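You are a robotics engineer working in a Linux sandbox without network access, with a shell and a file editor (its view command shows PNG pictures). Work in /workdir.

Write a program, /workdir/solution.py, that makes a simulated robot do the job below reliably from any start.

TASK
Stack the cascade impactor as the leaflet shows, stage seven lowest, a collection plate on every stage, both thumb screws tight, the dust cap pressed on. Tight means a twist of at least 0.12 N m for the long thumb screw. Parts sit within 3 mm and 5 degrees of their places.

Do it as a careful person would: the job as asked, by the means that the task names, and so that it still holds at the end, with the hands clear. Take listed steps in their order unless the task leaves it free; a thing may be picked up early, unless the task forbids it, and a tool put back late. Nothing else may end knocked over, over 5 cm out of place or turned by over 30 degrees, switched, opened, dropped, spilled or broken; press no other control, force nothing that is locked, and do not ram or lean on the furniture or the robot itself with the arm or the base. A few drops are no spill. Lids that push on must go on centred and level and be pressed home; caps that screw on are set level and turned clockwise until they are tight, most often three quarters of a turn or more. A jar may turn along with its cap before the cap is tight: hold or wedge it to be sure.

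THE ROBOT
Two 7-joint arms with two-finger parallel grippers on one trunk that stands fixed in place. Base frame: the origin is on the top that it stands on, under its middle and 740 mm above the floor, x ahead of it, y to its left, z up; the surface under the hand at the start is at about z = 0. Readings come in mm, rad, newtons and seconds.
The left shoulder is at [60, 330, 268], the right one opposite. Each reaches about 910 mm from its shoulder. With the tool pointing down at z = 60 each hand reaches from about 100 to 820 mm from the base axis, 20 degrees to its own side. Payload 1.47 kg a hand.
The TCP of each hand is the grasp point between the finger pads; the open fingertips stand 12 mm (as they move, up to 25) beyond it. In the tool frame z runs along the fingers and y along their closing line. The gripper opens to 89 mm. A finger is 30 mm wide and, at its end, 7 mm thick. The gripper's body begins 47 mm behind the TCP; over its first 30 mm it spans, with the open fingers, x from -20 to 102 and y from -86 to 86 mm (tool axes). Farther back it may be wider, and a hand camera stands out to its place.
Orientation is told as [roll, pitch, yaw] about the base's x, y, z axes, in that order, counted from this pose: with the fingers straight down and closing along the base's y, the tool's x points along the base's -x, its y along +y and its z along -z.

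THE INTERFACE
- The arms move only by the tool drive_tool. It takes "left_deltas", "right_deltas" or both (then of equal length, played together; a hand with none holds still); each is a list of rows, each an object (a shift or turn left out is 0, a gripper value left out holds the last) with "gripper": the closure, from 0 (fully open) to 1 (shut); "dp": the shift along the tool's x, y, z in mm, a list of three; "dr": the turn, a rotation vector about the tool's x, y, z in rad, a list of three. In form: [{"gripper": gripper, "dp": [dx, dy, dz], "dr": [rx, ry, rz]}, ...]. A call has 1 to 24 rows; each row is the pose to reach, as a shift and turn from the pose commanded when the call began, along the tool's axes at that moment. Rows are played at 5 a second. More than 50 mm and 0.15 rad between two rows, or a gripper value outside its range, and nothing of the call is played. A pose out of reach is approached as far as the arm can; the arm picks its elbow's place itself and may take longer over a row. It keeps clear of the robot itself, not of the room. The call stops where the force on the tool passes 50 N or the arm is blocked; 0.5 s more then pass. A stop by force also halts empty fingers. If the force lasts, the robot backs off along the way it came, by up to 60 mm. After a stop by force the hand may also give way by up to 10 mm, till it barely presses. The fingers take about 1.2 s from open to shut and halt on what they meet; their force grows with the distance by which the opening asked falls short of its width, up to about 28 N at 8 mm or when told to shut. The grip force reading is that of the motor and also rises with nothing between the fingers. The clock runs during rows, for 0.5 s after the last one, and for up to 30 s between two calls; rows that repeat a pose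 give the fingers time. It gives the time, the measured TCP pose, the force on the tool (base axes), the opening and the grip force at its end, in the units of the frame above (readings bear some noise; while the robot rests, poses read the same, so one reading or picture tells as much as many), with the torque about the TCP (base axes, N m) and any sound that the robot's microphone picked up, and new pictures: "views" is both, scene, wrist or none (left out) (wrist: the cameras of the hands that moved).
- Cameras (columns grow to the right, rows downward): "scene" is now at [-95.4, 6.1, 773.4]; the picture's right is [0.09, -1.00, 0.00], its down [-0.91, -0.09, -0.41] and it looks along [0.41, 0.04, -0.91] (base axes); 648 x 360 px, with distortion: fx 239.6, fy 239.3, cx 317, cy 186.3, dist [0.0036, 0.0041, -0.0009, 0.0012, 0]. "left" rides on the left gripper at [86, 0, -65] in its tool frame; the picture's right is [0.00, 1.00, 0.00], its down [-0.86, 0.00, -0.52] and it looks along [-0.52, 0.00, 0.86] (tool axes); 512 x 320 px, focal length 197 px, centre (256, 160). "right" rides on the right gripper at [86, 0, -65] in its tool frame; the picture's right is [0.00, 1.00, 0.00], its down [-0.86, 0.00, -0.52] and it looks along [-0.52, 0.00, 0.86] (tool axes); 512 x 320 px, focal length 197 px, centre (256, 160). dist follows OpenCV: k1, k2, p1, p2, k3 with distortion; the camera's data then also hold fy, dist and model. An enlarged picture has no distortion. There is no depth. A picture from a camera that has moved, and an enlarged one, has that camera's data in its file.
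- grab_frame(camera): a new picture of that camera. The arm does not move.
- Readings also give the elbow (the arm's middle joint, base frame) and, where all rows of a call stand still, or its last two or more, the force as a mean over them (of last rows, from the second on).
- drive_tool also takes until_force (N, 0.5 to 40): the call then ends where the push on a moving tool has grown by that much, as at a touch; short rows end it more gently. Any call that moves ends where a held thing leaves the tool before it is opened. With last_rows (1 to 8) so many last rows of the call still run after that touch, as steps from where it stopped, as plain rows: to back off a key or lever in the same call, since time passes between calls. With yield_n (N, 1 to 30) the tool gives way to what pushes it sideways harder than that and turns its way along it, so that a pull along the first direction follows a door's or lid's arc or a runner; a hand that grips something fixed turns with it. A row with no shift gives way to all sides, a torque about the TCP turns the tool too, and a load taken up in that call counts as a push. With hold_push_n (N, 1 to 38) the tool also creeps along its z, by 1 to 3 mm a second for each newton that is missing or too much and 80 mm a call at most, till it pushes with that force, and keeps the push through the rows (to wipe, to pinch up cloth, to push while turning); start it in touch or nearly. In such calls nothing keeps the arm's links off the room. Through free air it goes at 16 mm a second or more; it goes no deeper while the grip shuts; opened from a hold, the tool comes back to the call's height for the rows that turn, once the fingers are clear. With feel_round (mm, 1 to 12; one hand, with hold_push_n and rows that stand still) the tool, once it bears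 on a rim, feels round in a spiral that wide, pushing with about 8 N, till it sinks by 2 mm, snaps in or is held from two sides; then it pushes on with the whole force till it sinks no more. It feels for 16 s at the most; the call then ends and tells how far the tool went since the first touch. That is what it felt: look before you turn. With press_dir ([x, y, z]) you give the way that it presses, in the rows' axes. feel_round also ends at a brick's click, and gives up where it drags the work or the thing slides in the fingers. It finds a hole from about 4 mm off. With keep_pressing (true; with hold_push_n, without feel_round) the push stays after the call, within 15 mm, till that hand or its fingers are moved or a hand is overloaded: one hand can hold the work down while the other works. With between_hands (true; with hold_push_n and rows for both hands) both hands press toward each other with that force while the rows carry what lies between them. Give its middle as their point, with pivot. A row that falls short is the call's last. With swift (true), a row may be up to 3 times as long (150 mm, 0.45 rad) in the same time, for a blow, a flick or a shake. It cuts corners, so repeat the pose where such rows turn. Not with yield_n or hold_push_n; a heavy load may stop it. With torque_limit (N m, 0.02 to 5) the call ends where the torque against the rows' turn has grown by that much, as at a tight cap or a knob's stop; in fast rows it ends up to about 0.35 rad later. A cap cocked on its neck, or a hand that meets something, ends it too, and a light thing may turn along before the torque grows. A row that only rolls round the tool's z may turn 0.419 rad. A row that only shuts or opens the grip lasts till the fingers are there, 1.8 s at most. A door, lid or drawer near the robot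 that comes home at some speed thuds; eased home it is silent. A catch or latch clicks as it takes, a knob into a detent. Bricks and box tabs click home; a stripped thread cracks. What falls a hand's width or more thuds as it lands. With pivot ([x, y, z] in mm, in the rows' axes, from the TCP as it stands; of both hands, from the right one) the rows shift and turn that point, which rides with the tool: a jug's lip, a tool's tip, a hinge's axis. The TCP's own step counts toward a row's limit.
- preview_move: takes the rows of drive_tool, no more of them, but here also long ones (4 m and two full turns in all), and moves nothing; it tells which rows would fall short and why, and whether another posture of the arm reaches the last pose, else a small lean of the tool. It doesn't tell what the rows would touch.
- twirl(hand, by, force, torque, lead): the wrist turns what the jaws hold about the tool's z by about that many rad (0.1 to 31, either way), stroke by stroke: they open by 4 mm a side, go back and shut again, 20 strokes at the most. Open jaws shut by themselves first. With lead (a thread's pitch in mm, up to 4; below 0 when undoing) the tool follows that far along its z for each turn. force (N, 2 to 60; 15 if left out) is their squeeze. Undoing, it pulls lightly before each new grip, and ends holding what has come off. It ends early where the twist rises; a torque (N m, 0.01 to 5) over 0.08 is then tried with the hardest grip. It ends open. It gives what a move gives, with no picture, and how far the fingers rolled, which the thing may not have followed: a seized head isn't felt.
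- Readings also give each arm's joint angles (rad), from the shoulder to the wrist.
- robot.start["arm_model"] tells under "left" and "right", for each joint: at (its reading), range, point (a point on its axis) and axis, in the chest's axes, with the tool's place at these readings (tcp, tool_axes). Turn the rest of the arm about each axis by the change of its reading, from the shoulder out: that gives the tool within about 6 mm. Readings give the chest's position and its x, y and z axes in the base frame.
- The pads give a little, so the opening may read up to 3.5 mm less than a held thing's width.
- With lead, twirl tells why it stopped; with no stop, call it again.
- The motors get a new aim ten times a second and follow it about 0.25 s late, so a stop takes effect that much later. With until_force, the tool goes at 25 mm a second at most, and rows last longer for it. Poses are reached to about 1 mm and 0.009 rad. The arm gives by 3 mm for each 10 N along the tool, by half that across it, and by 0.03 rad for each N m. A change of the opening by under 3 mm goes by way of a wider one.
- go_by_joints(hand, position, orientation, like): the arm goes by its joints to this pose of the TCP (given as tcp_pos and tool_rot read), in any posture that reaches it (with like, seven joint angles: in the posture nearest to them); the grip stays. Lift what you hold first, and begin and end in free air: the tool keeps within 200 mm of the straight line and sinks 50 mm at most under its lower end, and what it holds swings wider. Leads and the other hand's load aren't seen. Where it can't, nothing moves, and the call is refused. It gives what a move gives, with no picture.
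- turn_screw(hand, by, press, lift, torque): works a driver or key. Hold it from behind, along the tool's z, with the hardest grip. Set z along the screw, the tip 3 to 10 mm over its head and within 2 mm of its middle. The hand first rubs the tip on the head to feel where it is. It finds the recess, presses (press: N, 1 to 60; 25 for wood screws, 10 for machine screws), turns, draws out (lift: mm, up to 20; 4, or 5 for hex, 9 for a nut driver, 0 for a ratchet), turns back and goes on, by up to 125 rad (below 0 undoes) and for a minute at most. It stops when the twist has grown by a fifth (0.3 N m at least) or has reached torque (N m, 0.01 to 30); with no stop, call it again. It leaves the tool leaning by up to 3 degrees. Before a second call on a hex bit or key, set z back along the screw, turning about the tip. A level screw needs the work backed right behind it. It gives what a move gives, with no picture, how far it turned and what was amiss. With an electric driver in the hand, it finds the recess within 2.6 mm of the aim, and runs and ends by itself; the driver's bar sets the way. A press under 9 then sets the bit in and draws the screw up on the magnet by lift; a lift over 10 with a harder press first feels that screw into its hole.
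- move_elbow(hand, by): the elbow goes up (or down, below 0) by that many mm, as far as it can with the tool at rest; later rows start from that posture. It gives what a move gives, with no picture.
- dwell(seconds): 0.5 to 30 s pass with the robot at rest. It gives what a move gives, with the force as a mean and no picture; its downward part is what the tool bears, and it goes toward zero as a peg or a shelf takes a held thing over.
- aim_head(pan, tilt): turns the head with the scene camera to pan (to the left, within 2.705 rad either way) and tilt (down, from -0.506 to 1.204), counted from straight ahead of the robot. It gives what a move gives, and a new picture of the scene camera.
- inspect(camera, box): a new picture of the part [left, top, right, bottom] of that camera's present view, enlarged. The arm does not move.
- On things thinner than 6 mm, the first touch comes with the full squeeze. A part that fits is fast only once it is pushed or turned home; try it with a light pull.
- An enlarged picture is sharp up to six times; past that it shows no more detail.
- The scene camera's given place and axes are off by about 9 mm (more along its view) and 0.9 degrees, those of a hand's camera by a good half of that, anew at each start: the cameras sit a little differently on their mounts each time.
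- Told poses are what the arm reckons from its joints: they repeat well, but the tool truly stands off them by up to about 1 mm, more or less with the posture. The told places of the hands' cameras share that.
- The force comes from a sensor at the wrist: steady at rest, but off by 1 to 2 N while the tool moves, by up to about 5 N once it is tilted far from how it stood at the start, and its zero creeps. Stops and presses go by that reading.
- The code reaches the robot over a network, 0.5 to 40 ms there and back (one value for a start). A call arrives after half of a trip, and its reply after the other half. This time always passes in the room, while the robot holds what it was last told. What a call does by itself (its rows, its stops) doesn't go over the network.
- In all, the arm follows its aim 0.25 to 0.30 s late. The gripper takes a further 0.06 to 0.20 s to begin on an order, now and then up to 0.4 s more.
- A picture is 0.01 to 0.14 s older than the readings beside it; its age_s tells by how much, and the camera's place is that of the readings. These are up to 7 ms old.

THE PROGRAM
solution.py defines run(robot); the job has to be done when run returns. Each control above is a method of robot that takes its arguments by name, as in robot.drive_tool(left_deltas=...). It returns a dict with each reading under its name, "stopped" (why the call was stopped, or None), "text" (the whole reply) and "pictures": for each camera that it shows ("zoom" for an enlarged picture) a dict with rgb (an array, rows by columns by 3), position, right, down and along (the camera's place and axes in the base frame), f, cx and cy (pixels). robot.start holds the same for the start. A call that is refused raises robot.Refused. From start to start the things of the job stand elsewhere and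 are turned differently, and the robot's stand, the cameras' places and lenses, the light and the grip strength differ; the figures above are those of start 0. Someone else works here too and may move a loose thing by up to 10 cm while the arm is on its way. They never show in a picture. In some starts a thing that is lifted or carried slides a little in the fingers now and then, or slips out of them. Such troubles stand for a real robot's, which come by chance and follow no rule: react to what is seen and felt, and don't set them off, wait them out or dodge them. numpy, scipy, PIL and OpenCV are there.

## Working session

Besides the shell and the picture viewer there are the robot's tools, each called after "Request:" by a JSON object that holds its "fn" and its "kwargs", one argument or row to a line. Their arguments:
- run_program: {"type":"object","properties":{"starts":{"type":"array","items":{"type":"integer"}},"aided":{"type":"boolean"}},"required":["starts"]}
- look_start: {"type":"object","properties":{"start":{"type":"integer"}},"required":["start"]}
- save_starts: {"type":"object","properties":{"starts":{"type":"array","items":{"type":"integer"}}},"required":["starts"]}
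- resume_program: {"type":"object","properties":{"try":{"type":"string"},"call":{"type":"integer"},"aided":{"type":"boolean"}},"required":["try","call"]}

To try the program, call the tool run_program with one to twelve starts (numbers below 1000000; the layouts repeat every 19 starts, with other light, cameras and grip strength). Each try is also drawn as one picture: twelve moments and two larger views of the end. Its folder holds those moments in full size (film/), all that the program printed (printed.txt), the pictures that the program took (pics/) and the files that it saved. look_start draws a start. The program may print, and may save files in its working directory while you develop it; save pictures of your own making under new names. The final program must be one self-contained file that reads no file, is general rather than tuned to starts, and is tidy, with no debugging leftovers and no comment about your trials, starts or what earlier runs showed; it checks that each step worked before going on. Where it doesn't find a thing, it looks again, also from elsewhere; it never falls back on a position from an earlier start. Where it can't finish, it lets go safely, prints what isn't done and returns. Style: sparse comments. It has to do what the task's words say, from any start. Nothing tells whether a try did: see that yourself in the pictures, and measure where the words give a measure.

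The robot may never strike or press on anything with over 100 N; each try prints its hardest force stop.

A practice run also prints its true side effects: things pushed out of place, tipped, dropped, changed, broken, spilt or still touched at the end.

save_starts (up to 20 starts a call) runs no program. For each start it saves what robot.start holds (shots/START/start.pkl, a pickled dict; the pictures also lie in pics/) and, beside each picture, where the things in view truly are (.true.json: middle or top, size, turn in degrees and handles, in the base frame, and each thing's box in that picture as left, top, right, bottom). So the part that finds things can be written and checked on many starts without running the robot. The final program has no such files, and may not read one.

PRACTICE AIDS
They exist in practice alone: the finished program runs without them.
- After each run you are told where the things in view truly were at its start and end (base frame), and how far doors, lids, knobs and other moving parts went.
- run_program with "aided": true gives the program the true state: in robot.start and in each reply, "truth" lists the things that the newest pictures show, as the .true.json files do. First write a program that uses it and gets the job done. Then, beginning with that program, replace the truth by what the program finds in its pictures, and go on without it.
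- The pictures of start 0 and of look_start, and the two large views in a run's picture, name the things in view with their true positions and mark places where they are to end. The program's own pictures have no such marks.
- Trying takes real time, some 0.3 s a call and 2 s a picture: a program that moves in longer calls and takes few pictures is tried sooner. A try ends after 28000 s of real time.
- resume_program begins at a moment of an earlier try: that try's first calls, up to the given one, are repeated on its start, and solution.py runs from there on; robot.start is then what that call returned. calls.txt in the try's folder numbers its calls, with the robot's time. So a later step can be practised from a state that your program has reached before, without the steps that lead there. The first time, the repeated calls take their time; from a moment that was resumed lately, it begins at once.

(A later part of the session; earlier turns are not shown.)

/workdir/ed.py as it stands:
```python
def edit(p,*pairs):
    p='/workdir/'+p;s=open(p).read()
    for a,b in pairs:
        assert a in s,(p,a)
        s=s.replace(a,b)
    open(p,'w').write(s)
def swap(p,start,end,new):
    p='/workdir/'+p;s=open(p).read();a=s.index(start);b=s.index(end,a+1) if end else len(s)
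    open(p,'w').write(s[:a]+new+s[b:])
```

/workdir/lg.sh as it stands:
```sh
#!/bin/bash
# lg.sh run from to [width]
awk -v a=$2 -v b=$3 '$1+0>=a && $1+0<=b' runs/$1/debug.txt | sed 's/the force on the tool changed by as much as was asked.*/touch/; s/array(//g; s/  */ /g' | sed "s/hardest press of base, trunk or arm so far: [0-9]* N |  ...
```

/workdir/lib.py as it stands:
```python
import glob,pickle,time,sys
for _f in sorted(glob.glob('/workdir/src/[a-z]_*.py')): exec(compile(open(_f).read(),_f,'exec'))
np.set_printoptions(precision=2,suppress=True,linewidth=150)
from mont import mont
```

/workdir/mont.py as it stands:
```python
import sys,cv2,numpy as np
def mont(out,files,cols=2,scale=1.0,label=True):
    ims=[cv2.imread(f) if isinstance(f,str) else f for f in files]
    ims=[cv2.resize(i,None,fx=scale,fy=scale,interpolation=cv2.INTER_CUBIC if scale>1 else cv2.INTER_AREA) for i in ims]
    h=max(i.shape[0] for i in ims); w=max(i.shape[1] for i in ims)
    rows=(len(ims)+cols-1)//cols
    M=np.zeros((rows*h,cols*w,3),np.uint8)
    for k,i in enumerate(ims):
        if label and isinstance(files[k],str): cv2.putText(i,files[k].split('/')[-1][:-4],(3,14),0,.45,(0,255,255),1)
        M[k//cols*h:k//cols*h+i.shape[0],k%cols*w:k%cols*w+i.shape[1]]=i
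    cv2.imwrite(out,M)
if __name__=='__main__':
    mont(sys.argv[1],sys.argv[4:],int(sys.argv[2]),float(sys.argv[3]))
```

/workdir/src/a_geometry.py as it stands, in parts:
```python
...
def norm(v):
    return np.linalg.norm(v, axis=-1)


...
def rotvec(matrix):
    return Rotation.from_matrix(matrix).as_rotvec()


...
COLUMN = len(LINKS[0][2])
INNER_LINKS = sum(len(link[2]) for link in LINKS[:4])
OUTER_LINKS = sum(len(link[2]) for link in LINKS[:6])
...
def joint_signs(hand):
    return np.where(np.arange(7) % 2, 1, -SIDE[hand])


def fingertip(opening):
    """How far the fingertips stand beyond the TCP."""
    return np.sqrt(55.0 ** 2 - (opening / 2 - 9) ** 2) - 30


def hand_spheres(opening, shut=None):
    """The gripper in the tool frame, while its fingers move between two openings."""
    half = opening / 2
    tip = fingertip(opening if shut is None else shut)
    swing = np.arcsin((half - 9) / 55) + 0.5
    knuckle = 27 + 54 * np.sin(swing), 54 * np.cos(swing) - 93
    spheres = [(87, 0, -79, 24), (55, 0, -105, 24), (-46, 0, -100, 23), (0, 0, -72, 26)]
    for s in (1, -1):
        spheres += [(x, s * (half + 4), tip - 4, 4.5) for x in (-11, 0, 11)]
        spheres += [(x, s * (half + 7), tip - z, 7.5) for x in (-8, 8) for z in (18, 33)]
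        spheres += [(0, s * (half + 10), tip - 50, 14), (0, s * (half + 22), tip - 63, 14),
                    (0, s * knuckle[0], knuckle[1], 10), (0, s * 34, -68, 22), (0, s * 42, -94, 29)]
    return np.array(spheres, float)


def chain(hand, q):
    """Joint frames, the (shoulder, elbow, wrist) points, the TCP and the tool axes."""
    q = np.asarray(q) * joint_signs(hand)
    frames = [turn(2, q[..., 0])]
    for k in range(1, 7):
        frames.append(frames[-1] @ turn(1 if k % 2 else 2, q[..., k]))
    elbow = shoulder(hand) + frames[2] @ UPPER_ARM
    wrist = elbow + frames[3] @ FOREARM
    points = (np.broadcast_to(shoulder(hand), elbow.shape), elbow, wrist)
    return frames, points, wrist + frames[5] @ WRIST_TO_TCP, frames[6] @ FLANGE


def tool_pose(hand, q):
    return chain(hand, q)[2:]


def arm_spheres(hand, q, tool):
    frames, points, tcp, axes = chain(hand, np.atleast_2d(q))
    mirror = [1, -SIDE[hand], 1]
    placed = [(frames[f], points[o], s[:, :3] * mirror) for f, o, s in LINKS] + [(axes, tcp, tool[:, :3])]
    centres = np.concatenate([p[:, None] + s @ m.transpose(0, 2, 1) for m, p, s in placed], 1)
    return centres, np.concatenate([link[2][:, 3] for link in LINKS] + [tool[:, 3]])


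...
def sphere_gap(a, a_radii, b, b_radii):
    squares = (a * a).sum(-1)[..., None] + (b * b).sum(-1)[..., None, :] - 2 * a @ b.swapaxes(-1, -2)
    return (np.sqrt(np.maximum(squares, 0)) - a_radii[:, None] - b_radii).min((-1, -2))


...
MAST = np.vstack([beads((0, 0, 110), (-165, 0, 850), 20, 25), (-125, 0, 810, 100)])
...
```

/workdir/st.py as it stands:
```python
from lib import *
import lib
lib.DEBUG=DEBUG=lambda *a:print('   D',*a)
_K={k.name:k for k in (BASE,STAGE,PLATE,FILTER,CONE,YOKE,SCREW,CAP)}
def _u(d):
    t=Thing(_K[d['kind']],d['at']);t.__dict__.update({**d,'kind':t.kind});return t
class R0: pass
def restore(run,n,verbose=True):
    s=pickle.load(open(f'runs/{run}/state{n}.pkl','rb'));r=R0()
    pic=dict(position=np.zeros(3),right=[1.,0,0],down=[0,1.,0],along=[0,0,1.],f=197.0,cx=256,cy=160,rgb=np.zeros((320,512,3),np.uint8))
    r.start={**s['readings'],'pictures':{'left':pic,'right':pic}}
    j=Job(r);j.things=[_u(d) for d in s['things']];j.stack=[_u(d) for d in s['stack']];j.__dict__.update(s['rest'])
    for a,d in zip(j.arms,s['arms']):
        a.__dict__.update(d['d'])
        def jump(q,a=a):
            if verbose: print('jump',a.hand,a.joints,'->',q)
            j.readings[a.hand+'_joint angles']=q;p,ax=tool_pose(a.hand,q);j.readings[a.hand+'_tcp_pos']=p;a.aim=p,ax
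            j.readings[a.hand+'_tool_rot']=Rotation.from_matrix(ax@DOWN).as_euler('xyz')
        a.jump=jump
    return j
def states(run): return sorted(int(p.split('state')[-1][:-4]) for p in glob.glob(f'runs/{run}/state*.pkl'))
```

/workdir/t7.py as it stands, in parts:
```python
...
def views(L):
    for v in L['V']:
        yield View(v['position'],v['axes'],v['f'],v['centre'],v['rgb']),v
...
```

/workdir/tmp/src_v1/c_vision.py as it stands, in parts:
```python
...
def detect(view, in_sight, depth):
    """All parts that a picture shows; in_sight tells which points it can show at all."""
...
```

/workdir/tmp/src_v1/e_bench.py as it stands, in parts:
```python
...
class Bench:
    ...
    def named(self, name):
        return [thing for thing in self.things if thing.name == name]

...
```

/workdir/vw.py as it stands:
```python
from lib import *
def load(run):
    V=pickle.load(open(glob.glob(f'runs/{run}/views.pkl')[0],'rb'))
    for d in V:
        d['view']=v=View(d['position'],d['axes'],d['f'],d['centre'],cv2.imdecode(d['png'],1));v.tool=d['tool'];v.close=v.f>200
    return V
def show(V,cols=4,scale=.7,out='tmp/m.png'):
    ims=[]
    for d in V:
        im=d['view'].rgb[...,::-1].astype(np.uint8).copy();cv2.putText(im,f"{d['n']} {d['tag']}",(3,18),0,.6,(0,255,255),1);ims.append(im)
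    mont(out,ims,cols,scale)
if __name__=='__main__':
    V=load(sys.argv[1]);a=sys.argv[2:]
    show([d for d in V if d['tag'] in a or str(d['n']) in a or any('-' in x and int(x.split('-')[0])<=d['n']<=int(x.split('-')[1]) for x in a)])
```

View /workdir/tmp/m.png

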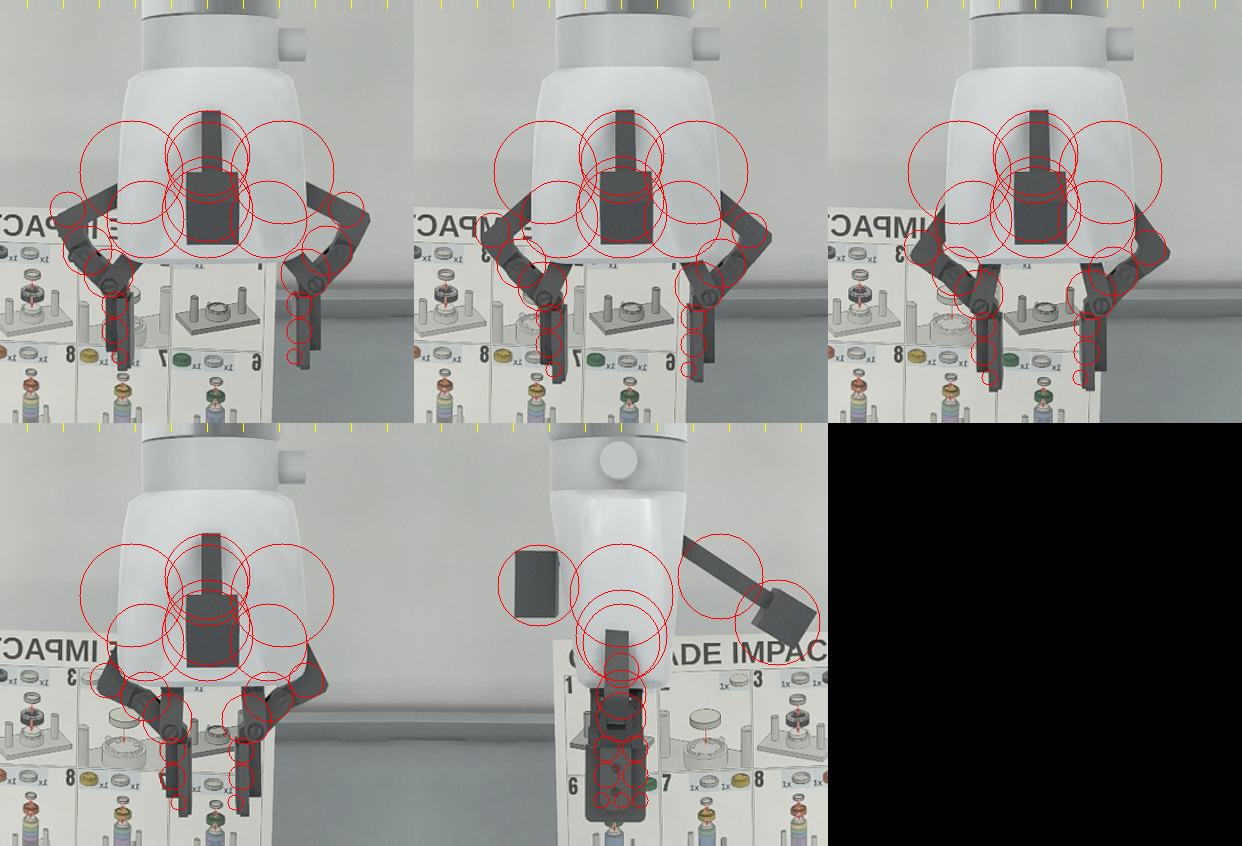

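```bash
cd /workdir && python3 - <<'EOF'
from ed import *
swap('src/a_geometry.py','def hand_spheres','def chain','''def hand_spheres(opening, shut=None):
    """The gripper in the tool frame, while its fingers move between two openings."""
    half = opening / 2
    tip = fingertip(opening if shut is None else shut)
    spheres = [(87, 0, -79, 24), (55, 0, -105, 24), (-46, 0, -100, 23), (0, 0, -72, 26)]
    for s in (1, -1):
        spheres += [(x, s * (half + 4), tip - 4, 4.5) for x in (-11, 0, 11)]
        spheres += [(x, s * (half + 7), tip - z, 7.5) for x in (-8, 8) for z in (18, 33)]
        spheres += [(0, s * (half + 10), tip - 50, 14), (0, s * (half + 22), tip - 63, 14),
                    (0, s * (47 + 0.72 * half), tip - 67 - 0.37 * half, 10),
                    (0, s * 34, -68, 22), (0, s * 42, -94, 29), (0, s * 44, -165, 15)]
    return np.array(spheres, float)


''')
EOF
cat > t31.py <<'EOF'
from lib import *
import re
tool=hand_spheres(89)
def pieces(hand,a,b):
    way=tool_pose(hand,np.linspace(a,b,9))[0]
    if norm(way-np.linspace(way[0],way[-1],9)).max()>130 or abs(a[6]-b[6])>4.5: return pieces(hand,a,(a+b)/2)+pieces(hand,(a+b)/2,b)
    return [b]
for p in sorted(glob.glob('runs/021*/debug.txt')):
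    for l in open(p):
        if 'BLOCKED go_by' not in l: continue
        hand=re.search(r'moved (\w+)',l).group(1);A=[np.array(x.split(),float) for x in re.findall(r'\[([^\]]*)\]',l)]
        tcp,q,q0,o=A
        qq=np.linspace(q0,q,40);c,r=arm_spheres(hand,qq,tool);oc,orad=arm_spheres('left' if hand=='right' else 'right',o,tool)
        g=[sphere_gap(c[:,COLUMN:],r[COLUMN:],MAST[:-1,:3],MAST[:-1,3]),sphere_gap(c[:,COLUMN:],r[COLUMN:],MAST[-1:,:3],MAST[-1:,3]),sphere_gap(c[:,COLUMN:],r[COLUMN:],oc[0],orad),sphere_gap(c[:,OUTER_LINKS:],r[OUTER_LINKS:],c[:,:INNER_LINKS],r[:INNER_LINKS])]
        g=np.array(g);f,pp,t,ax=chain(hand,q)
        print(p[14:17],l.split()[0],hand[0],q0.round(1),q.round(1),'start',g[:,0].astype(int),'min',g.min(1).astype(int),'end',g[:,-1].astype(int),'wx',int(((pp[2]-pp[0])@f[0])[0]),len(pieces(hand,q0,q)))
EOF
OMP_NUM_THREADS=1 python3 t31.py | sed 's/  */ /g'
```

```text
100 120 l [ 1.3 -0.4 0. 1.3 0. 2.3 -0. ] [ 1.4 0.1 0.2 2.2 -0. 0.8 -0.5] start [150 106 207 203] min [ 58 90 -43 203] end [ 58 214 13 212] wx 371 1
100 121 l [ 0.4 -0.4 0. 1.3 0. 2.3 -0. ] [ 1.4 0.1 0.2 2.2 -0. 0.8 -0.5] start [194 244 232 203] min [ 58 213 -75 203] end [ 58 214 12 212] wx 371 2
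100 121 l [ 0.4 -0.4 0. 1.3 0. 2.3 -0. ] [ 1.3 0.1 0.3 2.2 -0. 0.8 1.6] start [194 244 232 203] min [ 62 215 -75 203] end [ 62 216 8 213] wx 365 2
100 121 l [ 0.4 -0.4 0. 1.3 0. 2.3 -0. ] [ 1.3 0.1 0.3 2.2 -0. 0.8 1.6] start [194 244 232 203] min [ 62 215 -75 203] end [ 62 216 8 213] wx 365 2
100 121 l [ 0.4 -0.4 0. 1.3 0. 2.3 -0. ] [ 0.8 0.1 0.8 2.2 -0.1 0.9 -1.8] start [194 244 232 203] min [ 60 216 -64 203] end [ 60 224 4 204] wx 264 2
100 121 l [ 0.4 -0.4 0. 1.3 0. 2.3 -0. ] [ 0.8 0.1 0.8 2.2 -0.1 0.9 -1.8] start [194 244 232 203] min [ 60 216 -64 203] end [ 60 224 4 204] wx 264 2
100 295 l [ 0.8 0.4 -0.1 1.2 -0.1 1.7 1.3] [ 1.4 0.8 -0. 1.1 0. 1.2 0.8] start [188 310 145 214] min [113 295 23 212] end [113 296 23 212] wx 596 1
100 682 r [-0.1 -1.1 0.1 2.5 -0. 1.6 0.9] [-1.3 -1.1 0.2 2.6 -0.1 1.9 2.2] start [169 275 314 105] min [ 49 224 195 19] end [ 59 224 195 19] wx 99 1
100 683 r [-0.1 -1.1 0.1 2.5 -0. 1.6 0.9] [-1.4 -1.1 -0.3 2.6 0.1 1.9 -2.3] start [170 276 315 105] min [ 41 229 190 25] end [ 41 229 190 25] wx 102 1
101 61 r [ 2.7 -0.4 0. 1.3 0. 2.3 -0. ] [ 0.3 -0.3 0.2 2.3 0.1 1.1 1.6] start [157 111 241 203] min [-35 -42 -43 203] end [194 280 272 212] wx 299 2
101 62 r [ 2.7 -0.4 0. 1.3 0. 2.3 -0. ] [ 0.5 -0.3 0. 2.3 0. 1.1 -0. ] start [157 111 241 203] min [-27 -42 -38 203] end [197 293 282 212] wx 304 2
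101 63 r [ 2.7 -0.4 0. 1.3 0. 2.3 -0. ] [ 0.7 -0.3 -0.2 2.3 -0.1 1.1 -1.6] start [157 111 241 203] min [-30 -41 -36 203] end [204 306 292 213] wx 299 2
101 164 l [ 2.4 -0.4 0. 1.3 -0. 2.3 0. ] [ 1.3 0.3 0. 1.9 -0. 0.9 0. ] start [ 92 58 152 203] min [-56 -77 -39 203] end [166 248 78 212] wx 460 2
101 165 l [ 2.4 -0.4 0. 1.3 -0. 2.3 0. ] [ 1.4 0.3 -0.1 1.9 0. 0.9 1.8] start [ 92 58 152 203] min [-57 -78 -37 203] end [160 243 83 212] wx 458 2
101 166 l [ 2.4 -0.4 0. 1.3 -0. 2.3 0. ] [ 1.2 0.3 0.1 1.9 -0. 0.9 -1.8] start [ 92 58 152 203] min [-56 -76 -41 203] end [172 254 79 213] wx 457 2
101 264 l [ 2.4 -0.4 0. 1.3 -0. 2.3 0. ] [ 0.9 0.4 0. 1.8 -0. 1. -0.8] start [ 92 58 404 203] min [-43 -79 1 203] end [190 286 210 213] wx 473 2
101 264 l [ 2.4 -0.4 0. 1.3 -0. 2.3 0. ] [ 1.1 0.4 -0.1 1.8 0. 1. 1.2] start [ 92 58 404 203] min [-43 -79 7 203] end [191 277 211 212] wx 472 2
101 275 r [ 2.6 0.4 -2. 2.5 0.5 0.9 -0.3] [ 0.1 -0.7 -0. 2.6 -0. 1.2 0.1] start [176 224 327 195] min [176 224 326 165] end [191 291 409 165] wx 198 1
101 275 r [ 2.6 0.4 -2. 2.5 0.5 0.9 -0.3] [ 0.1 -0.7 -0. 2.6 -0. 1.2 -1.8] start [176 224 327 195] min [176 224 326 142] end [189 285 407 142] wx 200 1
101 312 l [ 2.4 -0.4 0. 1.3 -0. 2.3 0. ] [ 1. 0.2 0.7 2.1 -0.2 0.9 -0.6] start [ 92 58 220 203] min [-50 -36 30 203] end [ 45 211 71 214] wx 316 1
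101 312 l [ 2.4 -0.4 0. 1.3 -0. 2.3 0. ] [ 0.8 0.2 1. 2.1 -0.2 0.9 1.4] start [ 92 58 220 203] min [-44 -30 32 203] end [ 50 222 71 212] wx 256 1
103 72 r [ 0.9 0.4 0.1 1.6 0.1 1. -1.3] [ 1.4 0.9 -0. 0.8 0. 1.4 0.6] start [188 284 123 211] min [ 97 284 20 211] end [ 97 299 20 212] wx 615 1
103 72 r [ 0.9 0.4 0.1 1.6 0.1 1. -1.3] [ 1.4 0.9 0. 0.8 -0. 1.4 -1. ] start [188 284 123 211] min [101 284 16 211] end [101 302 16 212] wx 615 1
103 72 r [ 0.9 0.4 0.1 1.6 0.1 1. -1.3] [ 1.4 0.9 -0. 0.8 0. 1.4 -2.8] start [188 284 123 211] min [ 96 284 17 211] end [ 96 297 17 212] wx 615 1
103 97 r [ 1.3 0.3 0.1 2. -0. 0.9 0.6] [ 1.4 0.9 -0.1 0.8 0.1 1.4 2.2] start [143 246 48 213] min [ 93 246 16 211] end [ 93 293 16 211] wx 614 1
103 97 r [ 1.3 0.3 0.1 2. -0. 0.9 0.6] [ 1.7 1. -0.8 0.8 0.6 1.5 0.4] start [143 246 48 213] min [ 54 246 17 205] end [ 54 272 17 205] wx 594 1
103 125 l [-0.8 0.1 -0. 2.2 0. 0.8 0.2] [ 1.1 -1. -0.6 2.8 2.6 -1.3 -1.4] start [245 368 396 212] min [190 283 367 15] end [224 423 372 15] wx 109 2
103 125 l [-0.8 0.1 -0. 2.2 0. 0.8 0.2] [ 0.9 -0.9 -0.6 2.8 2.7 -1.2 1.8] start [245 368 396 212] min [190 283 367 14] end [214 422 373 14] wx 126 2
103 125 l [-0.8 0.1 -0. 2.2 0. 0.8 0.2] [ 1.2 -1.1 -0.6 2.8 2.6 -1.3 0.2] start [245 368 396 212] min [190 283 367 11] end [229 420 372 11] wx 100 2
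103 149 r [ 0.6 0.1 -0.1 1.6 -0.1 1.5 0.6] [ 1. 1.1 1. 0.8 -0.9 1.6 1.2] start [199 301 215 213] min [139 301 7 213] end [139 366 7 220] wx 588 1
103 149 r [ 0.6 0.1 -0.1 1.6 -0.1 1.5 0.6] [ 1.2 1. 0.5 0.8 -0.4 1.4 -2.6] start [199 301 215 213] min [126 301 16 213] end [126 336 16 216] wx 608 1
103 149 r [ 0.6 0.1 -0.1 1.6 -0.1 1.5 0.6] [ 1.1 1. 0.7 0.8 -0.6 1.5 -0.8] start [199 301 215 213] min [137 301 8 213] end [137 349 8 218] wx 599 1
103 167 r [ 1.2 -0. 0. 2.4 0. 0.8 0.2] [ 1.7 1.1 -0.8 0.8 0.7 1.5 1.7] start [149 262 167 212] min [ 48 250 19 204] end [ 48 272 19 204] wx 595 1
103 168 r [ 1.1 0.4 -0. 1.7 -0.3 1.1 1.4] [ 1.2 1. 0.6 0.8 -0.5 1.5 2.4] start [192 269 129 216] min [130 269 12 216] end [130 340 12 217] wx 605 1
103 180 l [ 1. -0.4 0. 1.3 0. 2.3 -0. ] [ 0.8 -1.8 -0.5 3. -0.6 2. 0.4] start [216 181 112 203] min [207 181 112 10] end [207 461 420 10] wx -10 1
103 180 l [ 1. -0.4 0. 1.3 0. 2.3 -0. ] [-0.5 -1.6 0.2 3. 0.2 1.7 -0.2] start [216 181 112 203] min [124 181 112 4] end [124 316 369 4] wx 37 1
103 180 l [ 1. -0.4 0. 1.3 0. 2.3 -0. ] [ 0.8 -1.8 -0.5 3. -0.6 2. -1.4] start [216 181 112 203] min [206 181 112 14] end [206 462 421 14] wx -9 1
103 180 l [ 1. -0.4 0. 1.3 0. 2.3 -0. ] [ 0.8 -1.8 -0.5 3. -0.6 2. 1.5] start [216 181 112 203] min [208 181 112 15] end [208 460 419 15] wx -10 1
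103 180 l [ 1. -0.4 0. 1.3 0. 2.3 -0. ] [ 0.1 -1.6 -0.2 3. -0.2 1.7 -2. ] start [216 181 112 203] min [186 181 112 11] end [186 403 421 11] wx 40 1
103 196 r [ 1.3 0.3 -0.5 1.7 0.1 1.1 -1.2] [ 1.6 1. -0.4 0.8 0.3 1.4 -2.9] start [202 265 155 212] min [ 73 265 14 208] end [ 73 285 14 208] wx 611 1
103 196 r [ 1.3 0.3 -0.5 1.7 0.1 1.1 -1.2] [ 1.4 0.9 -0. 0.8 0. 1.4 0.6] start [202 265 155 212] min [ 93 265 16 212] end [ 93 300 16 212] wx 617 1
103 221 r [ 1.2 -0. 0. 2.4 -0. 0.8 0.2] [ 1.4 0.9 0. 0.8 -0. 1.4 -1. ] start [151 262 151 212] min [ 98 247 11 212] end [ 98 305 11 212] wx 618 1
103 222 r [ 0.7 0.1 -0.1 1.6 -0.1 1.5 0.6] [ 1. 1.1 1. 0.8 -0.9 1.6 1.2] start [201 299 222 214] min [139 299 7 214] end [139 366 7 220] wx 588 1
103 223 r [ 0.7 0.1 -0.1 1.6 -0.1 1.5 0.6] [ 1.7 1.1 -1. 0.8 0.8 1.6 0.1] start [201 299 207 214] min [ 43 265 13 203] end [ 43 265 13 203] wx 592 1
103 244 r [ 0.6 0.6 0.7 1.2 -0.8 1.6 -1.3] [ 1. 1.3 1.6 0.7 -1.4 1.8 -2.4] start [191 336 107 220] min [136 336 17 220] end [136 396 17 222] wx 580 1
103 244 r [ 0.6 0.6 0.7 1.2 -0.8 1.6 -1.3] [ 1. 1.2 1.3 0.7 -1.1 1.6 -0.6] start [191 336 107 220] min [138 336 5 220] end [138 376 5 221] wx 583 1
103 244 r [ 0.6 0.6 0.7 1.2 -0.8 1.6 -1.3] [ 1. 1.1 1. 0.8 -0.8 1.6 2.4] start [191 336 107 220] min [140 336 8 220] end [140 363 8 220] wx 588 1
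103 273 l [ 1.1 -0.8 -0.3 2.8 1.2 -0.2 -1.4] [ 1.1 -1. -0.6 2.8 2.6 -1.3 -2.8] start [224 383 316 94] min [224 383 316 19] end [225 423 349 19] wx 108 1
103 273 l [ 1.1 -0.8 -0.3 2.8 1.2 -0.2 -1.4] [ 1.4 -1.2 -0.7 2.9 2.5 -1.4 2.2] start [224 383 316 94] min [224 383 316 16] end [244 411 351 16] wx 75 1
103 273 l [ 1.1 -0.8 -0.3 2.8 1.2 -0.2 -1.4] [ 0.4 -0.7 -0.3 2.8 2.9 -1.1 -2. ] start [224 383 316 94] min [195 345 316 14] end [195 345 367 14] wx 172 2
103 291 l [ 0.2 -0.6 0.2 2.8 -1.4 -0.1 -1.3] [-0.7 -0.7 0.2 2.8 -3. -1. -2.6] start [194 278 298 159] min [153 220 298 -6] end [153 220 304 -6] wx 183 1
103 291 l [ 0.2 -0.6 0.2 2.8 -1.4 -0.1 -1.3] [ 1.4 -1.3 -0.7 2.9 2.5 -1.5 -1.1] start [194 278 298 159] min [193 278 193 14] end [248 410 353 14] wx 69 3
103 291 l [ 0.2 -0.6 0.2 2.8 -1.4 -0.1 -1.3] [ 0.4 -0.7 -0.3 2.8 2.9 -1.1 1.3] start [194 278 298 159] min [193 278 287 5] end [194 334 368 14] wx 175 3
103 310 l [ 0.7 -0.6 -0.1 2.8 1.5 -0.1 -0.2] [ 0.5 -0.7 -0.4 2.8 2.9 -1.1 -0.4] start [203 341 321 110] min [196 341 321 10] end [196 352 367 10] wx 169 1
103 310 l [ 0.7 -0.6 -0.1 2.8 1.5 -0.1 -0.2] [ 0.5 -0.8 -0.4 2.8 2.8 -1.1 2.8] start [203 341 321 110] min [197 341 321 10] end [197 365 364 12] wx 164 1
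103 311 l [ 0.1 -0.6 0. 2.8 -0.7 -0.6 1.2] [-0.6 -0.7 0.2 2.8 -3. -1. 2.6] start [191 282 286 162] min [163 224 281 4] end [163 224 316 4] wx 187 1
103 339 r [ 1.1 0.4 -0.4 1. 0.2 2. 0.9] [ 1.7 1.1 -0.8 0.8 0.7 1.5 1.7] start [186 287 108 209] min [ 48 270 16 204] end [ 48 271 16 204] wx 596 1
103 340 r [-0.3 -0.2 0.3 1.1 -0.1 1.7 0.7] [-1.4 -1.1 2.3 0.8 0.7 1.5 0.6] start [201 251 365 213] min [ 36 57 -64 204] end [ 48 269 5 204] wx -595 2
103 361 r [ 0.7 0.3 -0. 0.8 -0.3 1.7 -2.2] [ 1.2 1. 0.5 0.8 -0.4 1.4 -2.6] start [194 298 182 216] min [126 298 16 216] end [126 333 16 216] wx 606 1
103 384 r [-1.2 -0.6 1.2 1.3 0.1 1.6 -1. ] [-1.4 -1.1 2.2 0.8 0.8 1.5 -1.2] start [140 193 104 211] min [ 44 177 -14 203] end [ 44 267 7 203] wx -593 1
103 387 r [ 1. 0.7 -0.7 0.9 0.6 1.7 2.2] [ 1.7 1.1 -0.8 0.8 0.7 1.5 3. ] start [165 353 161 205] min [ 47 268 1 204] end [ 47 268 1 204] wx 593 1
103 413 l [ 1.1 -0.5 -0. 2.8 -0. 0.9 -0.2] [ 2.1 0.8 -2.7 2.8 -2.8 -1.1 0.2] start [117 316 238 156] min [110 217 201 14] end [110 217 216 14] wx -156 2
103 413 l [ 1.1 -0.5 -0. 2.8 -0. 0.9 -0.2] [ 2.1 0.8 -2.7 2.8 -2.8 -1.1 2.8] start [117 316 238 156] min [107 216 196 8] end [107 216 207 8] wx -151 2
103 413 l [ 1.1 -0.5 -0. 2.8 -0. 0.9 -0.2] [ 1.5 -1.3 -0.7 2.9 2.5 -1.5 0.6] start [117 316 238 156] min [117 316 216 11] end [254 407 343 11] wx 61 2
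103 431 l [ 2. 0. -1.4 2.4 -1.3 0.3 -1.7] [ 2.2 0.8 -2.8 2.8 -2.8 -1.1 -1.6] start [271 286 251 222] min [122 215 218 11] end [122 215 227 11] wx -166 1
103 432 l [ 1.7 -0.6 -1. 2.6 0.6 -0.6 -2.1] [ 1.4 -1.2 -0.7 2.9 2.5 -1.4 -2.4] start [273 442 350 168] min [245 411 342 18] end [245 411 342 18] wx 74 1
103 432 l [ 1.7 -0.6 -1. 2.6 0.6 -0.6 -2.1] [ 2.2 0.8 -2.8 2.8 -2.9 -1.1 -2.8] start [273 442 350 168] min [122 215 222 14] end [122 215 230 14] wx -167 2
103 459 l [ 1. -0.4 0.1 2.7 0. 0.8 -0. ] [ 2. 0.8 -2.7 2.8 -2.8 -1.1 1.6] start [131 301 234 161] min [104 213 191 18] end [104 213 201 18] wx -146 2
103 460 l [ 0.2 -0.6 0.2 2.8 -1.5 -0.1 -1.4] [-0.6 -0.7 0.2 2.8 -3. -1. -2.8] start [194 282 302 158] min [163 224 274 -1] end [163 224 274 -1] wx 187 1
103 462 l [ 0.3 -0.7 -0.2 2.8 1.8 -0.8 -2.5] [ 0.4 -0.7 -0.3 2.8 2.9 -1.1 -2.8] start [194 318 364 105] min [194 318 361 3] end [195 343 361 3] wx 172 1
103 462 l [ 0.3 -0.7 -0.2 2.8 1.8 -0.8 -2.5] [-0.8 -0.1 -0. 2.4 -0. 0.8 0.2] start [194 318 364 105] min [184 266 300 105] end [246 321 326 212] wx 329 2
103 462 l [ 0.3 -0.7 -0.2 2.8 1.8 -0.8 -2.5] [-0.8 0. 0. 2.3 -0. 0.8 0. ] start [194 318 364 105] min [187 271 305 105] end [242 354 346 212] wx 371 2
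103 462 l [ 0.3 -0.7 -0.2 2.8 1.8 -0.8 -2.5] [-0.4 -0.2 0. 2.5 0. 0.8 0.4] start [194 318 364 105] min [188 272 303 105] end [210 296 305 205] wx 308 2
103 462 l [ 0.3 -0.7 -0.2 2.8 1.8 -0.8 -2.5] [ 0.2 -0.2 -0.1 2.5 -0. 0.8 -0.8] start [194 318 364 105] min [193 288 311 105] end [194 291 311 199] wx 294 2
103 462 l [ 0.3 -0.7 -0.2 2.8 1.8 -0.8 -2.5] [ 1.1 -0.5 -0. 2.8 -0. 0.9 -0.2] start [194 318 364 105] min [118 318 238 104] end [118 319 238 157] wx 217 2
103 462 l [ 0.3 -0.7 -0.2 2.8 1.8 -0.8 -2.5] [ 1.3 -0.6 0.1 2.8 0. 0.9 1.4] start [194 318 364 105] min [ 65 312 222 102] end [ 65 312 222 141] wx 200 2
103 462 l [ 0.3 -0.7 -0.2 2.8 1.8 -0.8 -2.5] [-0.8 -0.2 -0. 2.6 -0. 0.8 0.7] start [194 318 364 105] min [181 260 293 105] end [230 287 300 195] wx 287 2
103 462 l [ 0.3 -0.7 -0.2 2.8 1.8 -0.8 -2.5] [-1.2 -0.6 0. 2.8 0. 0.9 0.6] start [194 318 364 105] min [169 225 229 102] end [174 231 229 141] wx 202 2
103 462 l [ 0.3 -0.7 -0.2 2.8 1.8 -0.8 -2.5] [ 1.2 -0.6 0. 2.9 0. 0.9 -0.4] start [194 318 364 105] min [ 90 318 242 100] end [ 90 329 242 131] wx 187 2
103 462 l [ 0.3 -0.7 -0.2 2.8 1.8 -0.8 -2.5] [ 0.7 -0. -0.2 2.4 -0. 0.8 -0.2] start [194 318 364 105] min [194 294 276 105] end [204 294 276 212] wx 337 2
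103 463 l [ 0.3 -0.7 -0.2 2.8 1.8 -0.8 -2.5] [-1. -0.1 0.2 2.4 0. 0.8 -1.6] start [194 318 364 105] min [183 260 291 105] end [260 321 323 212] wx 324 2
103 463 l [ 0.3 -0.7 -0.2 2.8 1.8 -0.8 -2.5] [-0.3 0. -0.4 2.3 0. 0.8 1.6] start [194 318 364 105] min [192 287 324 105] end [211 354 330 212] wx 335 2
103 463 l [ 0.3 -0.7 -0.2 2.8 1.8 -0.8 -2.5] [-0.2 -0.2 -0.2 2.5 -0. 0.8 -1.4] start [194 318 364 105] min [191 281 313 105] end [204 301 313 209] wx 305 2
103 463 l [ 0.3 -0.7 -0.2 2.8 1.8 -0.8 -2.5] [ 0.1 -0.2 0.1 2.5 0. 0.8 1. ] start [194 318 364 105] min [193 280 303 105] end [195 284 303 195] wx 293 2
103 463 l [ 0.3 -0.7 -0.2 2.8 1.8 -0.8 -2.5] [ 0.9 -0.5 0.2 2.8 0.1 0.9 1.8] start [194 318 364 105] min [150 302 240 104] end [150 302 240 150] wx 215 2
103 463 l [ 0.3 -0.7 -0.2 2.8 1.8 -0.8 -2.5] [ 1.1 -0.6 0.3 2.8 0.2 0.9 -0.4] start [194 318 364 105] min [ 49 298 221 102] end [ 49 298 224 134] wx 190 2
103 463 l [ 0.3 -0.7 -0.2 2.8 1.8 -0.8 -2.5] [-1.7 -0.3 0.8 2.5 0.3 0.8 -0.8] start [194 318 364 105] min [174 231 237 105] end [230 289 261 145] wx 190 2
103 463 l [ 0.3 -0.7 -0.2 2.8 1.8 -0.8 -2.5] [-1. -0.6 -0.1 2.8 -0.1 0.9 -1.4] start [194 318 364 105] min [170 228 246 103] end [176 229 246 141] wx 200 2
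103 463 l [ 0.3 -0.7 -0.2 2.8 1.8 -0.8 -2.5] [ 1.3 -0.6 -0.1 2.9 -0.1 0.9 1.6] start [194 318 364 105] min [105 318 243 100] end [105 340 243 128] wx 185 2
103 463 l [ 0.3 -0.7 -0.2 2.8 1.8 -0.8 -2.5] [ 0.9 -0. -0.3 2.4 -0. 0.8 1.8] start [194 318 364 105] min [194 295 278 105] end [211 295 278 212] wx 324 2
104 117 l [ 2.4 -0.4 0. 1.3 -0. 2.3 0. ] [ 1.4 -0.2 -0. 2.5 0.2 0.9 1. ] start [ 92 58 246 203] min [-58 -44 52 196] end [ 66 261 171 196] wx 301 1
104 160 l [ 2.4 -0.4 0. 1.3 -0. 2.3 0. ] [ 1.2 0.1 0. 2.2 -0. 0.9 -0.1] start [ 93 58 244 203] min [-53 -65 0 203] end [182 262 160 212] wx 388 2
104 182 l [ 2.1 -0.8 -0.5 1.3 2.5 -1.6 -1.3] [ 1.2 0. -1.2 2.3 0. 0.8 1.8] start [305 319 271 163] min [236 277 202 163] end [236 316 300 212] wx 120 3
104 182 l [ 2.1 -0.8 -0.5 1.3 2.5 -1.6 -1.3] [ 1. 0. -1. 2.3 0. 0.8 -1.6] start [305 319 271 163] min [219 272 201 163] end [219 317 303 212] wx 199 3
104 415 l [ 1.2 0.3 -0.1 1.6 -0.2 1.5 0.4] [ 1.4 1. 0. 0.8 -0. 1.3 0.6] start [199 261 90 214] min [ 90 261 -4 212] end [ 90 313 -4 212] wx 621 1
104 531 r [ 1.2 -0. -0.3 2.3 -0.2 1.3 2.8] [ 0.8 -0.2 -0. 2.5 0.4 1.2 -2.6] start [208 284 254 204] min [168 284 254 185] end [172 292 294 192] wx 304 2
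104 546 r [ 1.1 -0.1 0.1 2.4 -0.3 1.3 2.6] [ 1.6 -0.7 -0.8 2.8 0. 0.9 -1.6] start [145 269 215 206] min [111 269 214 138] end [111 424 253 138] wx 132 1
104 546 r [ 1.1 -0.1 0.1 2.4 -0.3 1.3 2.6] [ 0.2 -0.1 0.3 2.4 0.5 1.1 -2.4] start [145 269 215 206] min [145 269 215 192] end [194 281 324 192] wx 307 2
104 600 l [ 2.4 -0.4 0. 1.3 -0. 2.3 0. ] [ 1.5 0.3 -0.1 1.6 0. 1.3 0.1] start [ 92 58 152 203] min [-62 -88 -45 203] end [136 192 38 212] wx 478 1
105 70 r [ 2.5 -0.4 0. 1.3 0. 2.3 -0. ] [ 1. -0.1 0. 2.2 0. 1.1 1.7] start [134 82 400 203] min [-38 -55 36 203] end [220 270 183 212] wx 350 2
105 70 r [ 2.5 -0.4 0. 1.3 0. 2.3 -0. ] [ 1. -0.1 0. 2.2 0. 1.1 -0. ] start [134 82 400 203] min [-34 -55 28 203] end [220 270 163 212] wx 350 2
96/ 162 l [ 2.4 -0.4 -0. 1.3 0. 2.3 -0. ] [-0.6 0. 0.3 2.3 -0. 0.8 0.2] start [ 93 58 244 203] min [-25 -39 -40 203] end [225 337 340 212] wx 352 2
96/ 163 l [ 2.4 -0.4 -0. 1.3 0. 2.3 -0. ] [-0. 0. -0.3 2.3 0. 0.8 -1.6] start [ 93 58 244 203] min [-29 -33 -36 203] end [198 335 336 212] wx 354 2
96/ 164 l [ 2.4 -0.4 -0. 1.3 0. 2.3 -0. ] [ 0.1 0. -0.4 2.3 0. 0.8 1.8] start [ 93 58 244 203] min [-11 -32 -34 203] end [196 334 336 212] wx 343 2
96/ 165 l [ 2.4 -0.4 -0. 1.3 0. 2.3 -0. ] [ 0.8 0.1 -1.1 2.3 0.1 0.8 -0.4] start [ 93 58 244 203] min [-23 -27 -42 203] end [209 328 322 211] wx 164 2
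96/ 166 l [ 2.4 -0.4 -0. 1.3 0. 2.3 -0. ] [-1.5 0.1 1.2 2.3 -0.1 0.8 -1.2] start [ 93 58 244 203] min [-33 -55 -38 174] end [293 347 358 174] wx 142 2
96/ 167 l [ 2.4 -0.4 -0. 1.3 0. 2.3 -0. ] [-1.7 0.2 1.4 2.3 -0.2 0.8 1.2] start [ 93 58 244 203] min [-28 -61 -23 170] end [306 365 387 170] wx 84 2
96/ 168 l [ 2.4 -0.4 -0. 1.3 0. 2.3 -0. ] [ 1.1 0.2 -1.4 2.3 0.3 0.9 1.4] start [ 93 58 244 203] min [-20 -34 -51 203] end [208 316 289 209] wx 79 2
96/ 333 l [ 0.9 -0.9 -0. 2.6 -0. 1.4 -0.1] [ 1.5 0.4 0.2 1.8 -0.1 1. -2.2] start [178 318 378 133] min [ 72 203 3 133] end [ 72 211 3 213] wx 473 1
96/ 337 l [ 1.5 0.2 0.3 1.8 -0. 1.2 -2.5] [ 1.5 0.4 0.2 1.8 -0.1 1. -2.2] start [ 24 156 67 213] min [ 24 156 3 213] end [ 72 211 3 213] wx 473 1
96/ 339 l [ 1.6 -0.2 -0.5 2. -0. 1.4 0.4] [ 1.9 0.4 -0.3 1.8 0.1 1. 2.8] start [207 252 197 212] min [ 44 186 5 211] end [ 44 190 5 211] wx 465 1
96/ 341 r [ 2.4 -0.4 -0. 1.3 0. 2.3 0. ] [ 0.9 0.4 1. 1.9 -0.3 1.4 0.2] start [ 91 56 217 203] min [-45 -30 36 203] end [ 29 219 125 216] wx 294 1
96/ 354 l [ 1.9 -1.5 0. 2.5 -0.4 1.2 -1.4] [ 1.3 -0.5 -0. 2.7 0.2 0.9 1.2] start [144 177 246 188] min [ 32 177 179 154] end [ 78 308 244 154] wx 224 1
96/ 409 l [ 0.8 -0.9 0.1 2.6 0. 1.5 0.1] [ 1.2 0.3 0.4 2.1 0. 0.6 -0.5] start [182 302 369 141] min [ 69 218 1 141] end [ 69 226 15 212] wx 403 1
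96/ 552 r [ 1.3 -0.4 0. 1.3 0. 2.3 -0. ] [ 2. -0.8 -0. 2.6 -0. 1.3 -0.4] start [149 105 119 203] min [-34 65 100 163] end [ 15 191 245 163] wx 182 1
97/ 242 l [ 2.1 0.2 -1.6 2.3 0.3 0.9 2.7] [-0.1 -0.6 -0. 2.5 -0. 1.2 -0.1] start [218 251 228 209] min [181 251 228 197] end [181 265 363 197] wx 233 1
97/ 242 l [ 2.1 0.2 -1.6 2.3 0.3 0.9 2.7] [-0.2 -0.6 0. 2.5 0. 1.2 1.7] start [218 251 228 209] min [178 251 228 176] end [178 258 355 176] wx 233 1
97/ 242 l [ 2.1 0.2 -1.6 2.3 0.3 0.9 2.7] [-0.1 -0.6 -0. 2.5 -0. 1.2 -2. ] start [218 251 228 209] min [180 251 228 182] end [180 262 359 183] wx 233 2
97/ 242 l [ 2.1 0.2 -1.6 2.3 0.3 0.9 2.7] [ 0.6 -0.1 -0. 2.4 -0. 0.8 0.8] start [218 251 228 209] min [198 251 228 209] end [198 291 280 212] wx 317 1
97/ 242 l [ 2.1 0.2 -1.6 2.3 0.3 0.9 2.7] [ 0.5 -0.2 0.1 2.5 0. 0.8 0.9] start [218 251 228 209] min [197 251 228 203] end [197 284 261 203] wx 306 1
98/ 294 l [ 2.4 -0.4 -0. 1.3 -0. 2.3 0. ] [ 1. 0.1 0.2 2.2 -0. 0.9 -0.4] start [ 95 59 245 203] min [-56 -65 1 203] end [174 265 147 213] wx 386 2
98/ 317 r [1.2 0.6 0. 1.6 0.3 0.8 0.6] [ 1.4 0.7 -0. 1.4 0. 1.1 1.1] start [160 275 83 208] min [123 266 16 208] end [123 266 16 212] wx 562 1
98/ 501 l [ 2.4 -0.4 -0. 1.3 0. 2.3 0. ] [ 0.6 -0.2 -0. 2.5 -0. 0.8 0. ] start [ 92 56 245 203] min [-38 -40 10 200] end [199 291 283 200] wx 296 2
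99/ 95 r [ 1.1 0.3 0.1 1.9 -0. 1. 0.2] [ 1.6 0.4 -0.2 1.8 0.1 1. 2. ] start [203 260 121 213] min [108 222 5 211] end [108 222 5 211] wx 484 1
99/ 459 l [ 2.4 -0.4 0. 1.3 0. 2.3 -0. ] [ 0.9 0.6 -0.1 1.4 -0.1 1.9 -0.2] start [ 93 58 151 203] min [-29 -82 -66 203] end [174 322 246 213] wx 551 2
```

```bash
cd /workdir && cat > t32.py <<'EOF'
from st import *
last=None
for n in states('021_start97')[:20]:
    j=restore('021_start97',n);s=str([(t.at.round().tolist(),round(t.score,2),t.rough) for t in j.named('screw')])
    if s!=last: print(n,s)
    last=s
EOF
OMP_NUM_THREADS=1 python3 t32.py; ./lg.sh 021_start97 686 790 160 | head -20; python3 vw.py 021_start97 566-571
```

```text
51 [([94.0, 150.0, 8.0], 0.65, True), ([24.0, 157.0, 8.0], 0.7, True)]
629 []
689 review [366.78 366.27 0. ] [373.3 348.42 0. ] 0.84 0.82 0.16
749 TROUBLE screw the screw is nowhere to be seen
752 review [366.78 366.27 0. ] [364.33 371.31 0. ] 0.84 0.93 0.15
767 seen screw left [ 31.92 154.5 8. ] ('screw', [ 31.07, 152.45, 8.65]), 0.58) cost 0.42 [ 1.71 -1.17 0.02 2.98 0.02 1.33 0.4 ]
773 grip True 24.0 28.4 [-0.1 -0.1 0.1] [ 0.04 0.22 -0.02]
777 load [ 0.88 0. 168.4 ] [ -0.05 0.1 168.34] 0.59 [ -0.05 0.1 168.34] 0.0 0.59
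778 tip [ -0.83 1.77 168.34] 0.42
779 yoke [-0.51 1.27 0. ] -0.04 0.01 0.4
781 tip [ -0.87 1.72 168.32] 0.44
781 hole [324.29 325.68 203. ] 0.48
```

View /workdir/tmp/m.png

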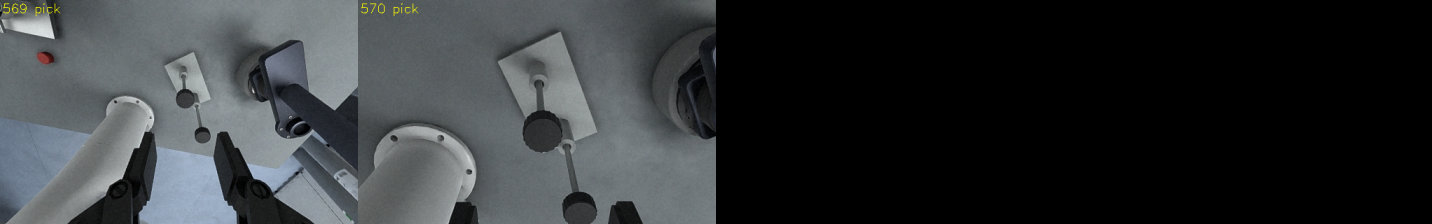

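```bash
cd /workdir && cat > t32.py <<'EOF'
from vw import *
V=load('021_start97');v=[d for d in V if d['n']==569][0]['view']
print([(t.name,t.at.round(),round(t.score,2)) for t in detect(v,v.frames,5)])
EOF
OMP_NUM_THREADS=1 python3 t32.py; python3 - <<'EOF'
import pickle,glob
M=pickle.load(open('/workdir/tmp/maps.pkl','rb'));print(sorted(M));print(M[0][0][:2],len(M[0][1]),M[0][2])
print(sorted(glob.glob('/workdir/runs/01[012]_start*'))[:40])
EOF
cat chk.py | head -30; cat shots/13/pics/*scene*.true.json | head -c 600
```

```text
[('black stage', array([-93., 189.,   0.]), 0.39), ('black stage', array([ 34., 176.,   0.]), 0.3), ('cap', array([268., 389.,   0.]), 0.64), ('screw', array([ 97., 146.,   8.]), 0.57)]
[0, 1, 2, 3, 4, 5, 6, 7, 8, 9, 10, 11, 12, 14, 15, 16, 17, 18]
[('screw', array([ -68.00718608, -116.5700723 ,    8.        ]), np.float64(0.0), None, 0.5210104584693909), ('plate', array([-220.31919016, -342.72321491,    0.        ]), np.float64(0.0), None, 0.4233871102333069)] 9 [[np.float64(-47.14825210593409), np.float64(-140.24597948619223), np.float64(0.6610588637082397), np.float64(-0.75033404475125), 60, 35, 3, -50.0, 60.0]]
['/workdir/runs/010_start57', '/workdir/runs/011_start58', '/workdir/runs/011_start59', '/workdir/runs/011_start60', '/workdir/runs/011_start61', '/workdir/runs/011_start62', '/workdir/runs/011_start63', '/workdir/runs/011_start64', '/workdir/runs/011_start65', '/workdir/runs/011_start66', '/workdir/runs/012_start67', '/workdir/runs/012_start68', '/workdir/runs/012_start69', '/workdir/runs/012_start70', '/workdir/runs/012_start71', '/workdir/runs/012_start72', '/workdir/runs/012_start73', '/workdir/runs/012_start74', '/workdir/runs/012_start75']
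from lib import *
NAMES={'impactor base':'base','backup filter':'filter','collection plate':'plate','inlet cone':'cone','dust cap':'cap','long thumb screw':'screw'}
def short(n):
    for k in ('base','filter','plate','cone','yoke','cap'):
        if k in n.split(): return k
    if 'stage' in n: return n.split()[0]+' stage'
    if 'thumb screw' in n: return 'screw'
    return n
def uniq(T):
    out=[]
    for t in T:
        if not any(o['name']==t['name'] and apart(o['centre'],t['centre'])<10 for o in out): out.append(t)
    return out
def compare(things,T):
    T=uniq(T);used=set();msg=[];errs=[]
    for kind,at,yaw,colour,score in things:
        name=f'{colour} {kind}' if colour else kind
        d=[(apart(t['centre'][:2],at[:2]),i) for i,t in enumerate(T) if short(t['name'])==name]
        if d and min(d)[0]<30: used.add(min(d)[1]);errs.append(min(d)[0])
        else: msg.append(f'EXTRA {name} {at[:2].round()} {score:.2f}')
    msg+=[f"MISS {t['name']} {t['centre'][:2]}" for i,t in enumerate(T) if i not in used and short(t['name']) in PARTS]
    return len(things),round(max(errs),1),msg
if __name__=='__main__':
    for f in sorted(glob.glob(f'runs/{sys.argv[1]}*/log.pkl')):
        L=pickle.load(open(f,'rb'));print(f,compare(L['things'],L['T']))
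{"time_s": 0.0, "things": [{"name": "impactor base", "centre": [337.0, -226.0, 38.0], "size": [170.0, 95.0, 75.0], "yaw": -47.0, "tilt": 0, "foot_top_z": [0.0, 75.0], "box": [331, 149, 378, 199]}, {"name": "backup filter", "centre": [415.0, -42.0, 5.0], "size": [39.0, 39.0, 10.0], "yaw": -138.0, "tilt": 0, "foot_top_z": [0.0, 10.0], "box": [295, 160, 305, 171]}, {"name": "black jet stage", "centre": [210.0, -39.0, 11.0], "size": [56.0, 56.0, 22.0], "yaw": -37.0, "tilt": 0, "foot_top_z": [0.0, 22.0], "box": [300, 208, 318, 225]}, {"name": "collection plate", "centre": [250.0, -339.0, 5.0], "siz
```

```bash
cd /workdir && cat > t32.py <<'EOF'
from vw import *
for r in (96,97,102,105,106):
    V=pickle.load(open(f'runs/021_start{r}/views.pkl','rb'));L=[l.split('twirl')[1][:42] for l in open(f'runs/021_start{r}/debug.txt') if 'twirl' in l]
    for k,d in enumerate(V):
        if d['tag']=='tighten':
            s=min(n for n in [int(p.split('state')[-1][:-4]) for p in glob.glob(f'runs/021_start{r}/state*.pkl')] if n>d['n'])
            q=pickle.load(open(f'runs/021_start{r}/state{s}.pkl','rb'))['readings'][d['hand']+'_joint angles']
            print(r,d['hand'],'net roll %.2f'%rotvec(d['tool'][1].T@V[k+1]['tool'][1])[2],'q7',q[6]*joint_signs(d['hand'])[6],L.pop(0))
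EOF
OMP_NUM_THREADS=1 python3 t32.py; grep -h "preview" runs/021*/debug.txt | cut -c1-330 | sort -u -k4,8 | head -5
```

```text
96 left net roll 0.26 q7 0.253  left hardest press of base, trunk or arm 
96 left net roll 0.13 q7 0.253  left hardest press of base, trunk or arm 
96 left net roll 0.71 q7 0.302  left hardest press of base, trunk or arm 
97 left net roll -2.55 q7 2.154  left fingers rolled: 4.032 | strokes: 3 |
97 left net roll 1.46 q7 0.703  left fingers rolled: 4.241 | strokes: 4 |
102 right net roll 0.35 q7 0.791  right fingers rolled: 4.224 | strokes: 4 
102 left net roll -2.71 q7 2.183  left fingers rolled: 4.032 | strokes: 3 |
105 right net roll 0.38 q7 0.319  right fingers rolled: 4.328 | strokes: 4 
105 left net roll -2.69 q7 1.808  left fingers rolled: 4.363 | strokes: 3 |
106 right net roll 0.23 q7 0.656  right fingers rolled: 4.259 | strokes: 4 
106 left net roll -2.92 q7 2.121  left fingers rolled: 4.067 | strokes: 3 |
638    * preview_move left left hand would fall short: row 3 (row 3: the arm would meet the robot's body; short by 30.0 mm and 0.0 rad; another posture of the arm reaches the last pose)
570    * preview_move right right hand would fall short: row 2, 3 (row 2: the arm would meet the robot's body; short by 8.0 mm and 0.0 rad; no clear posture reaches the last pose from here; it does with the tool turned by [0.192, 0.192, 0.0] rad about the base axes)
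```

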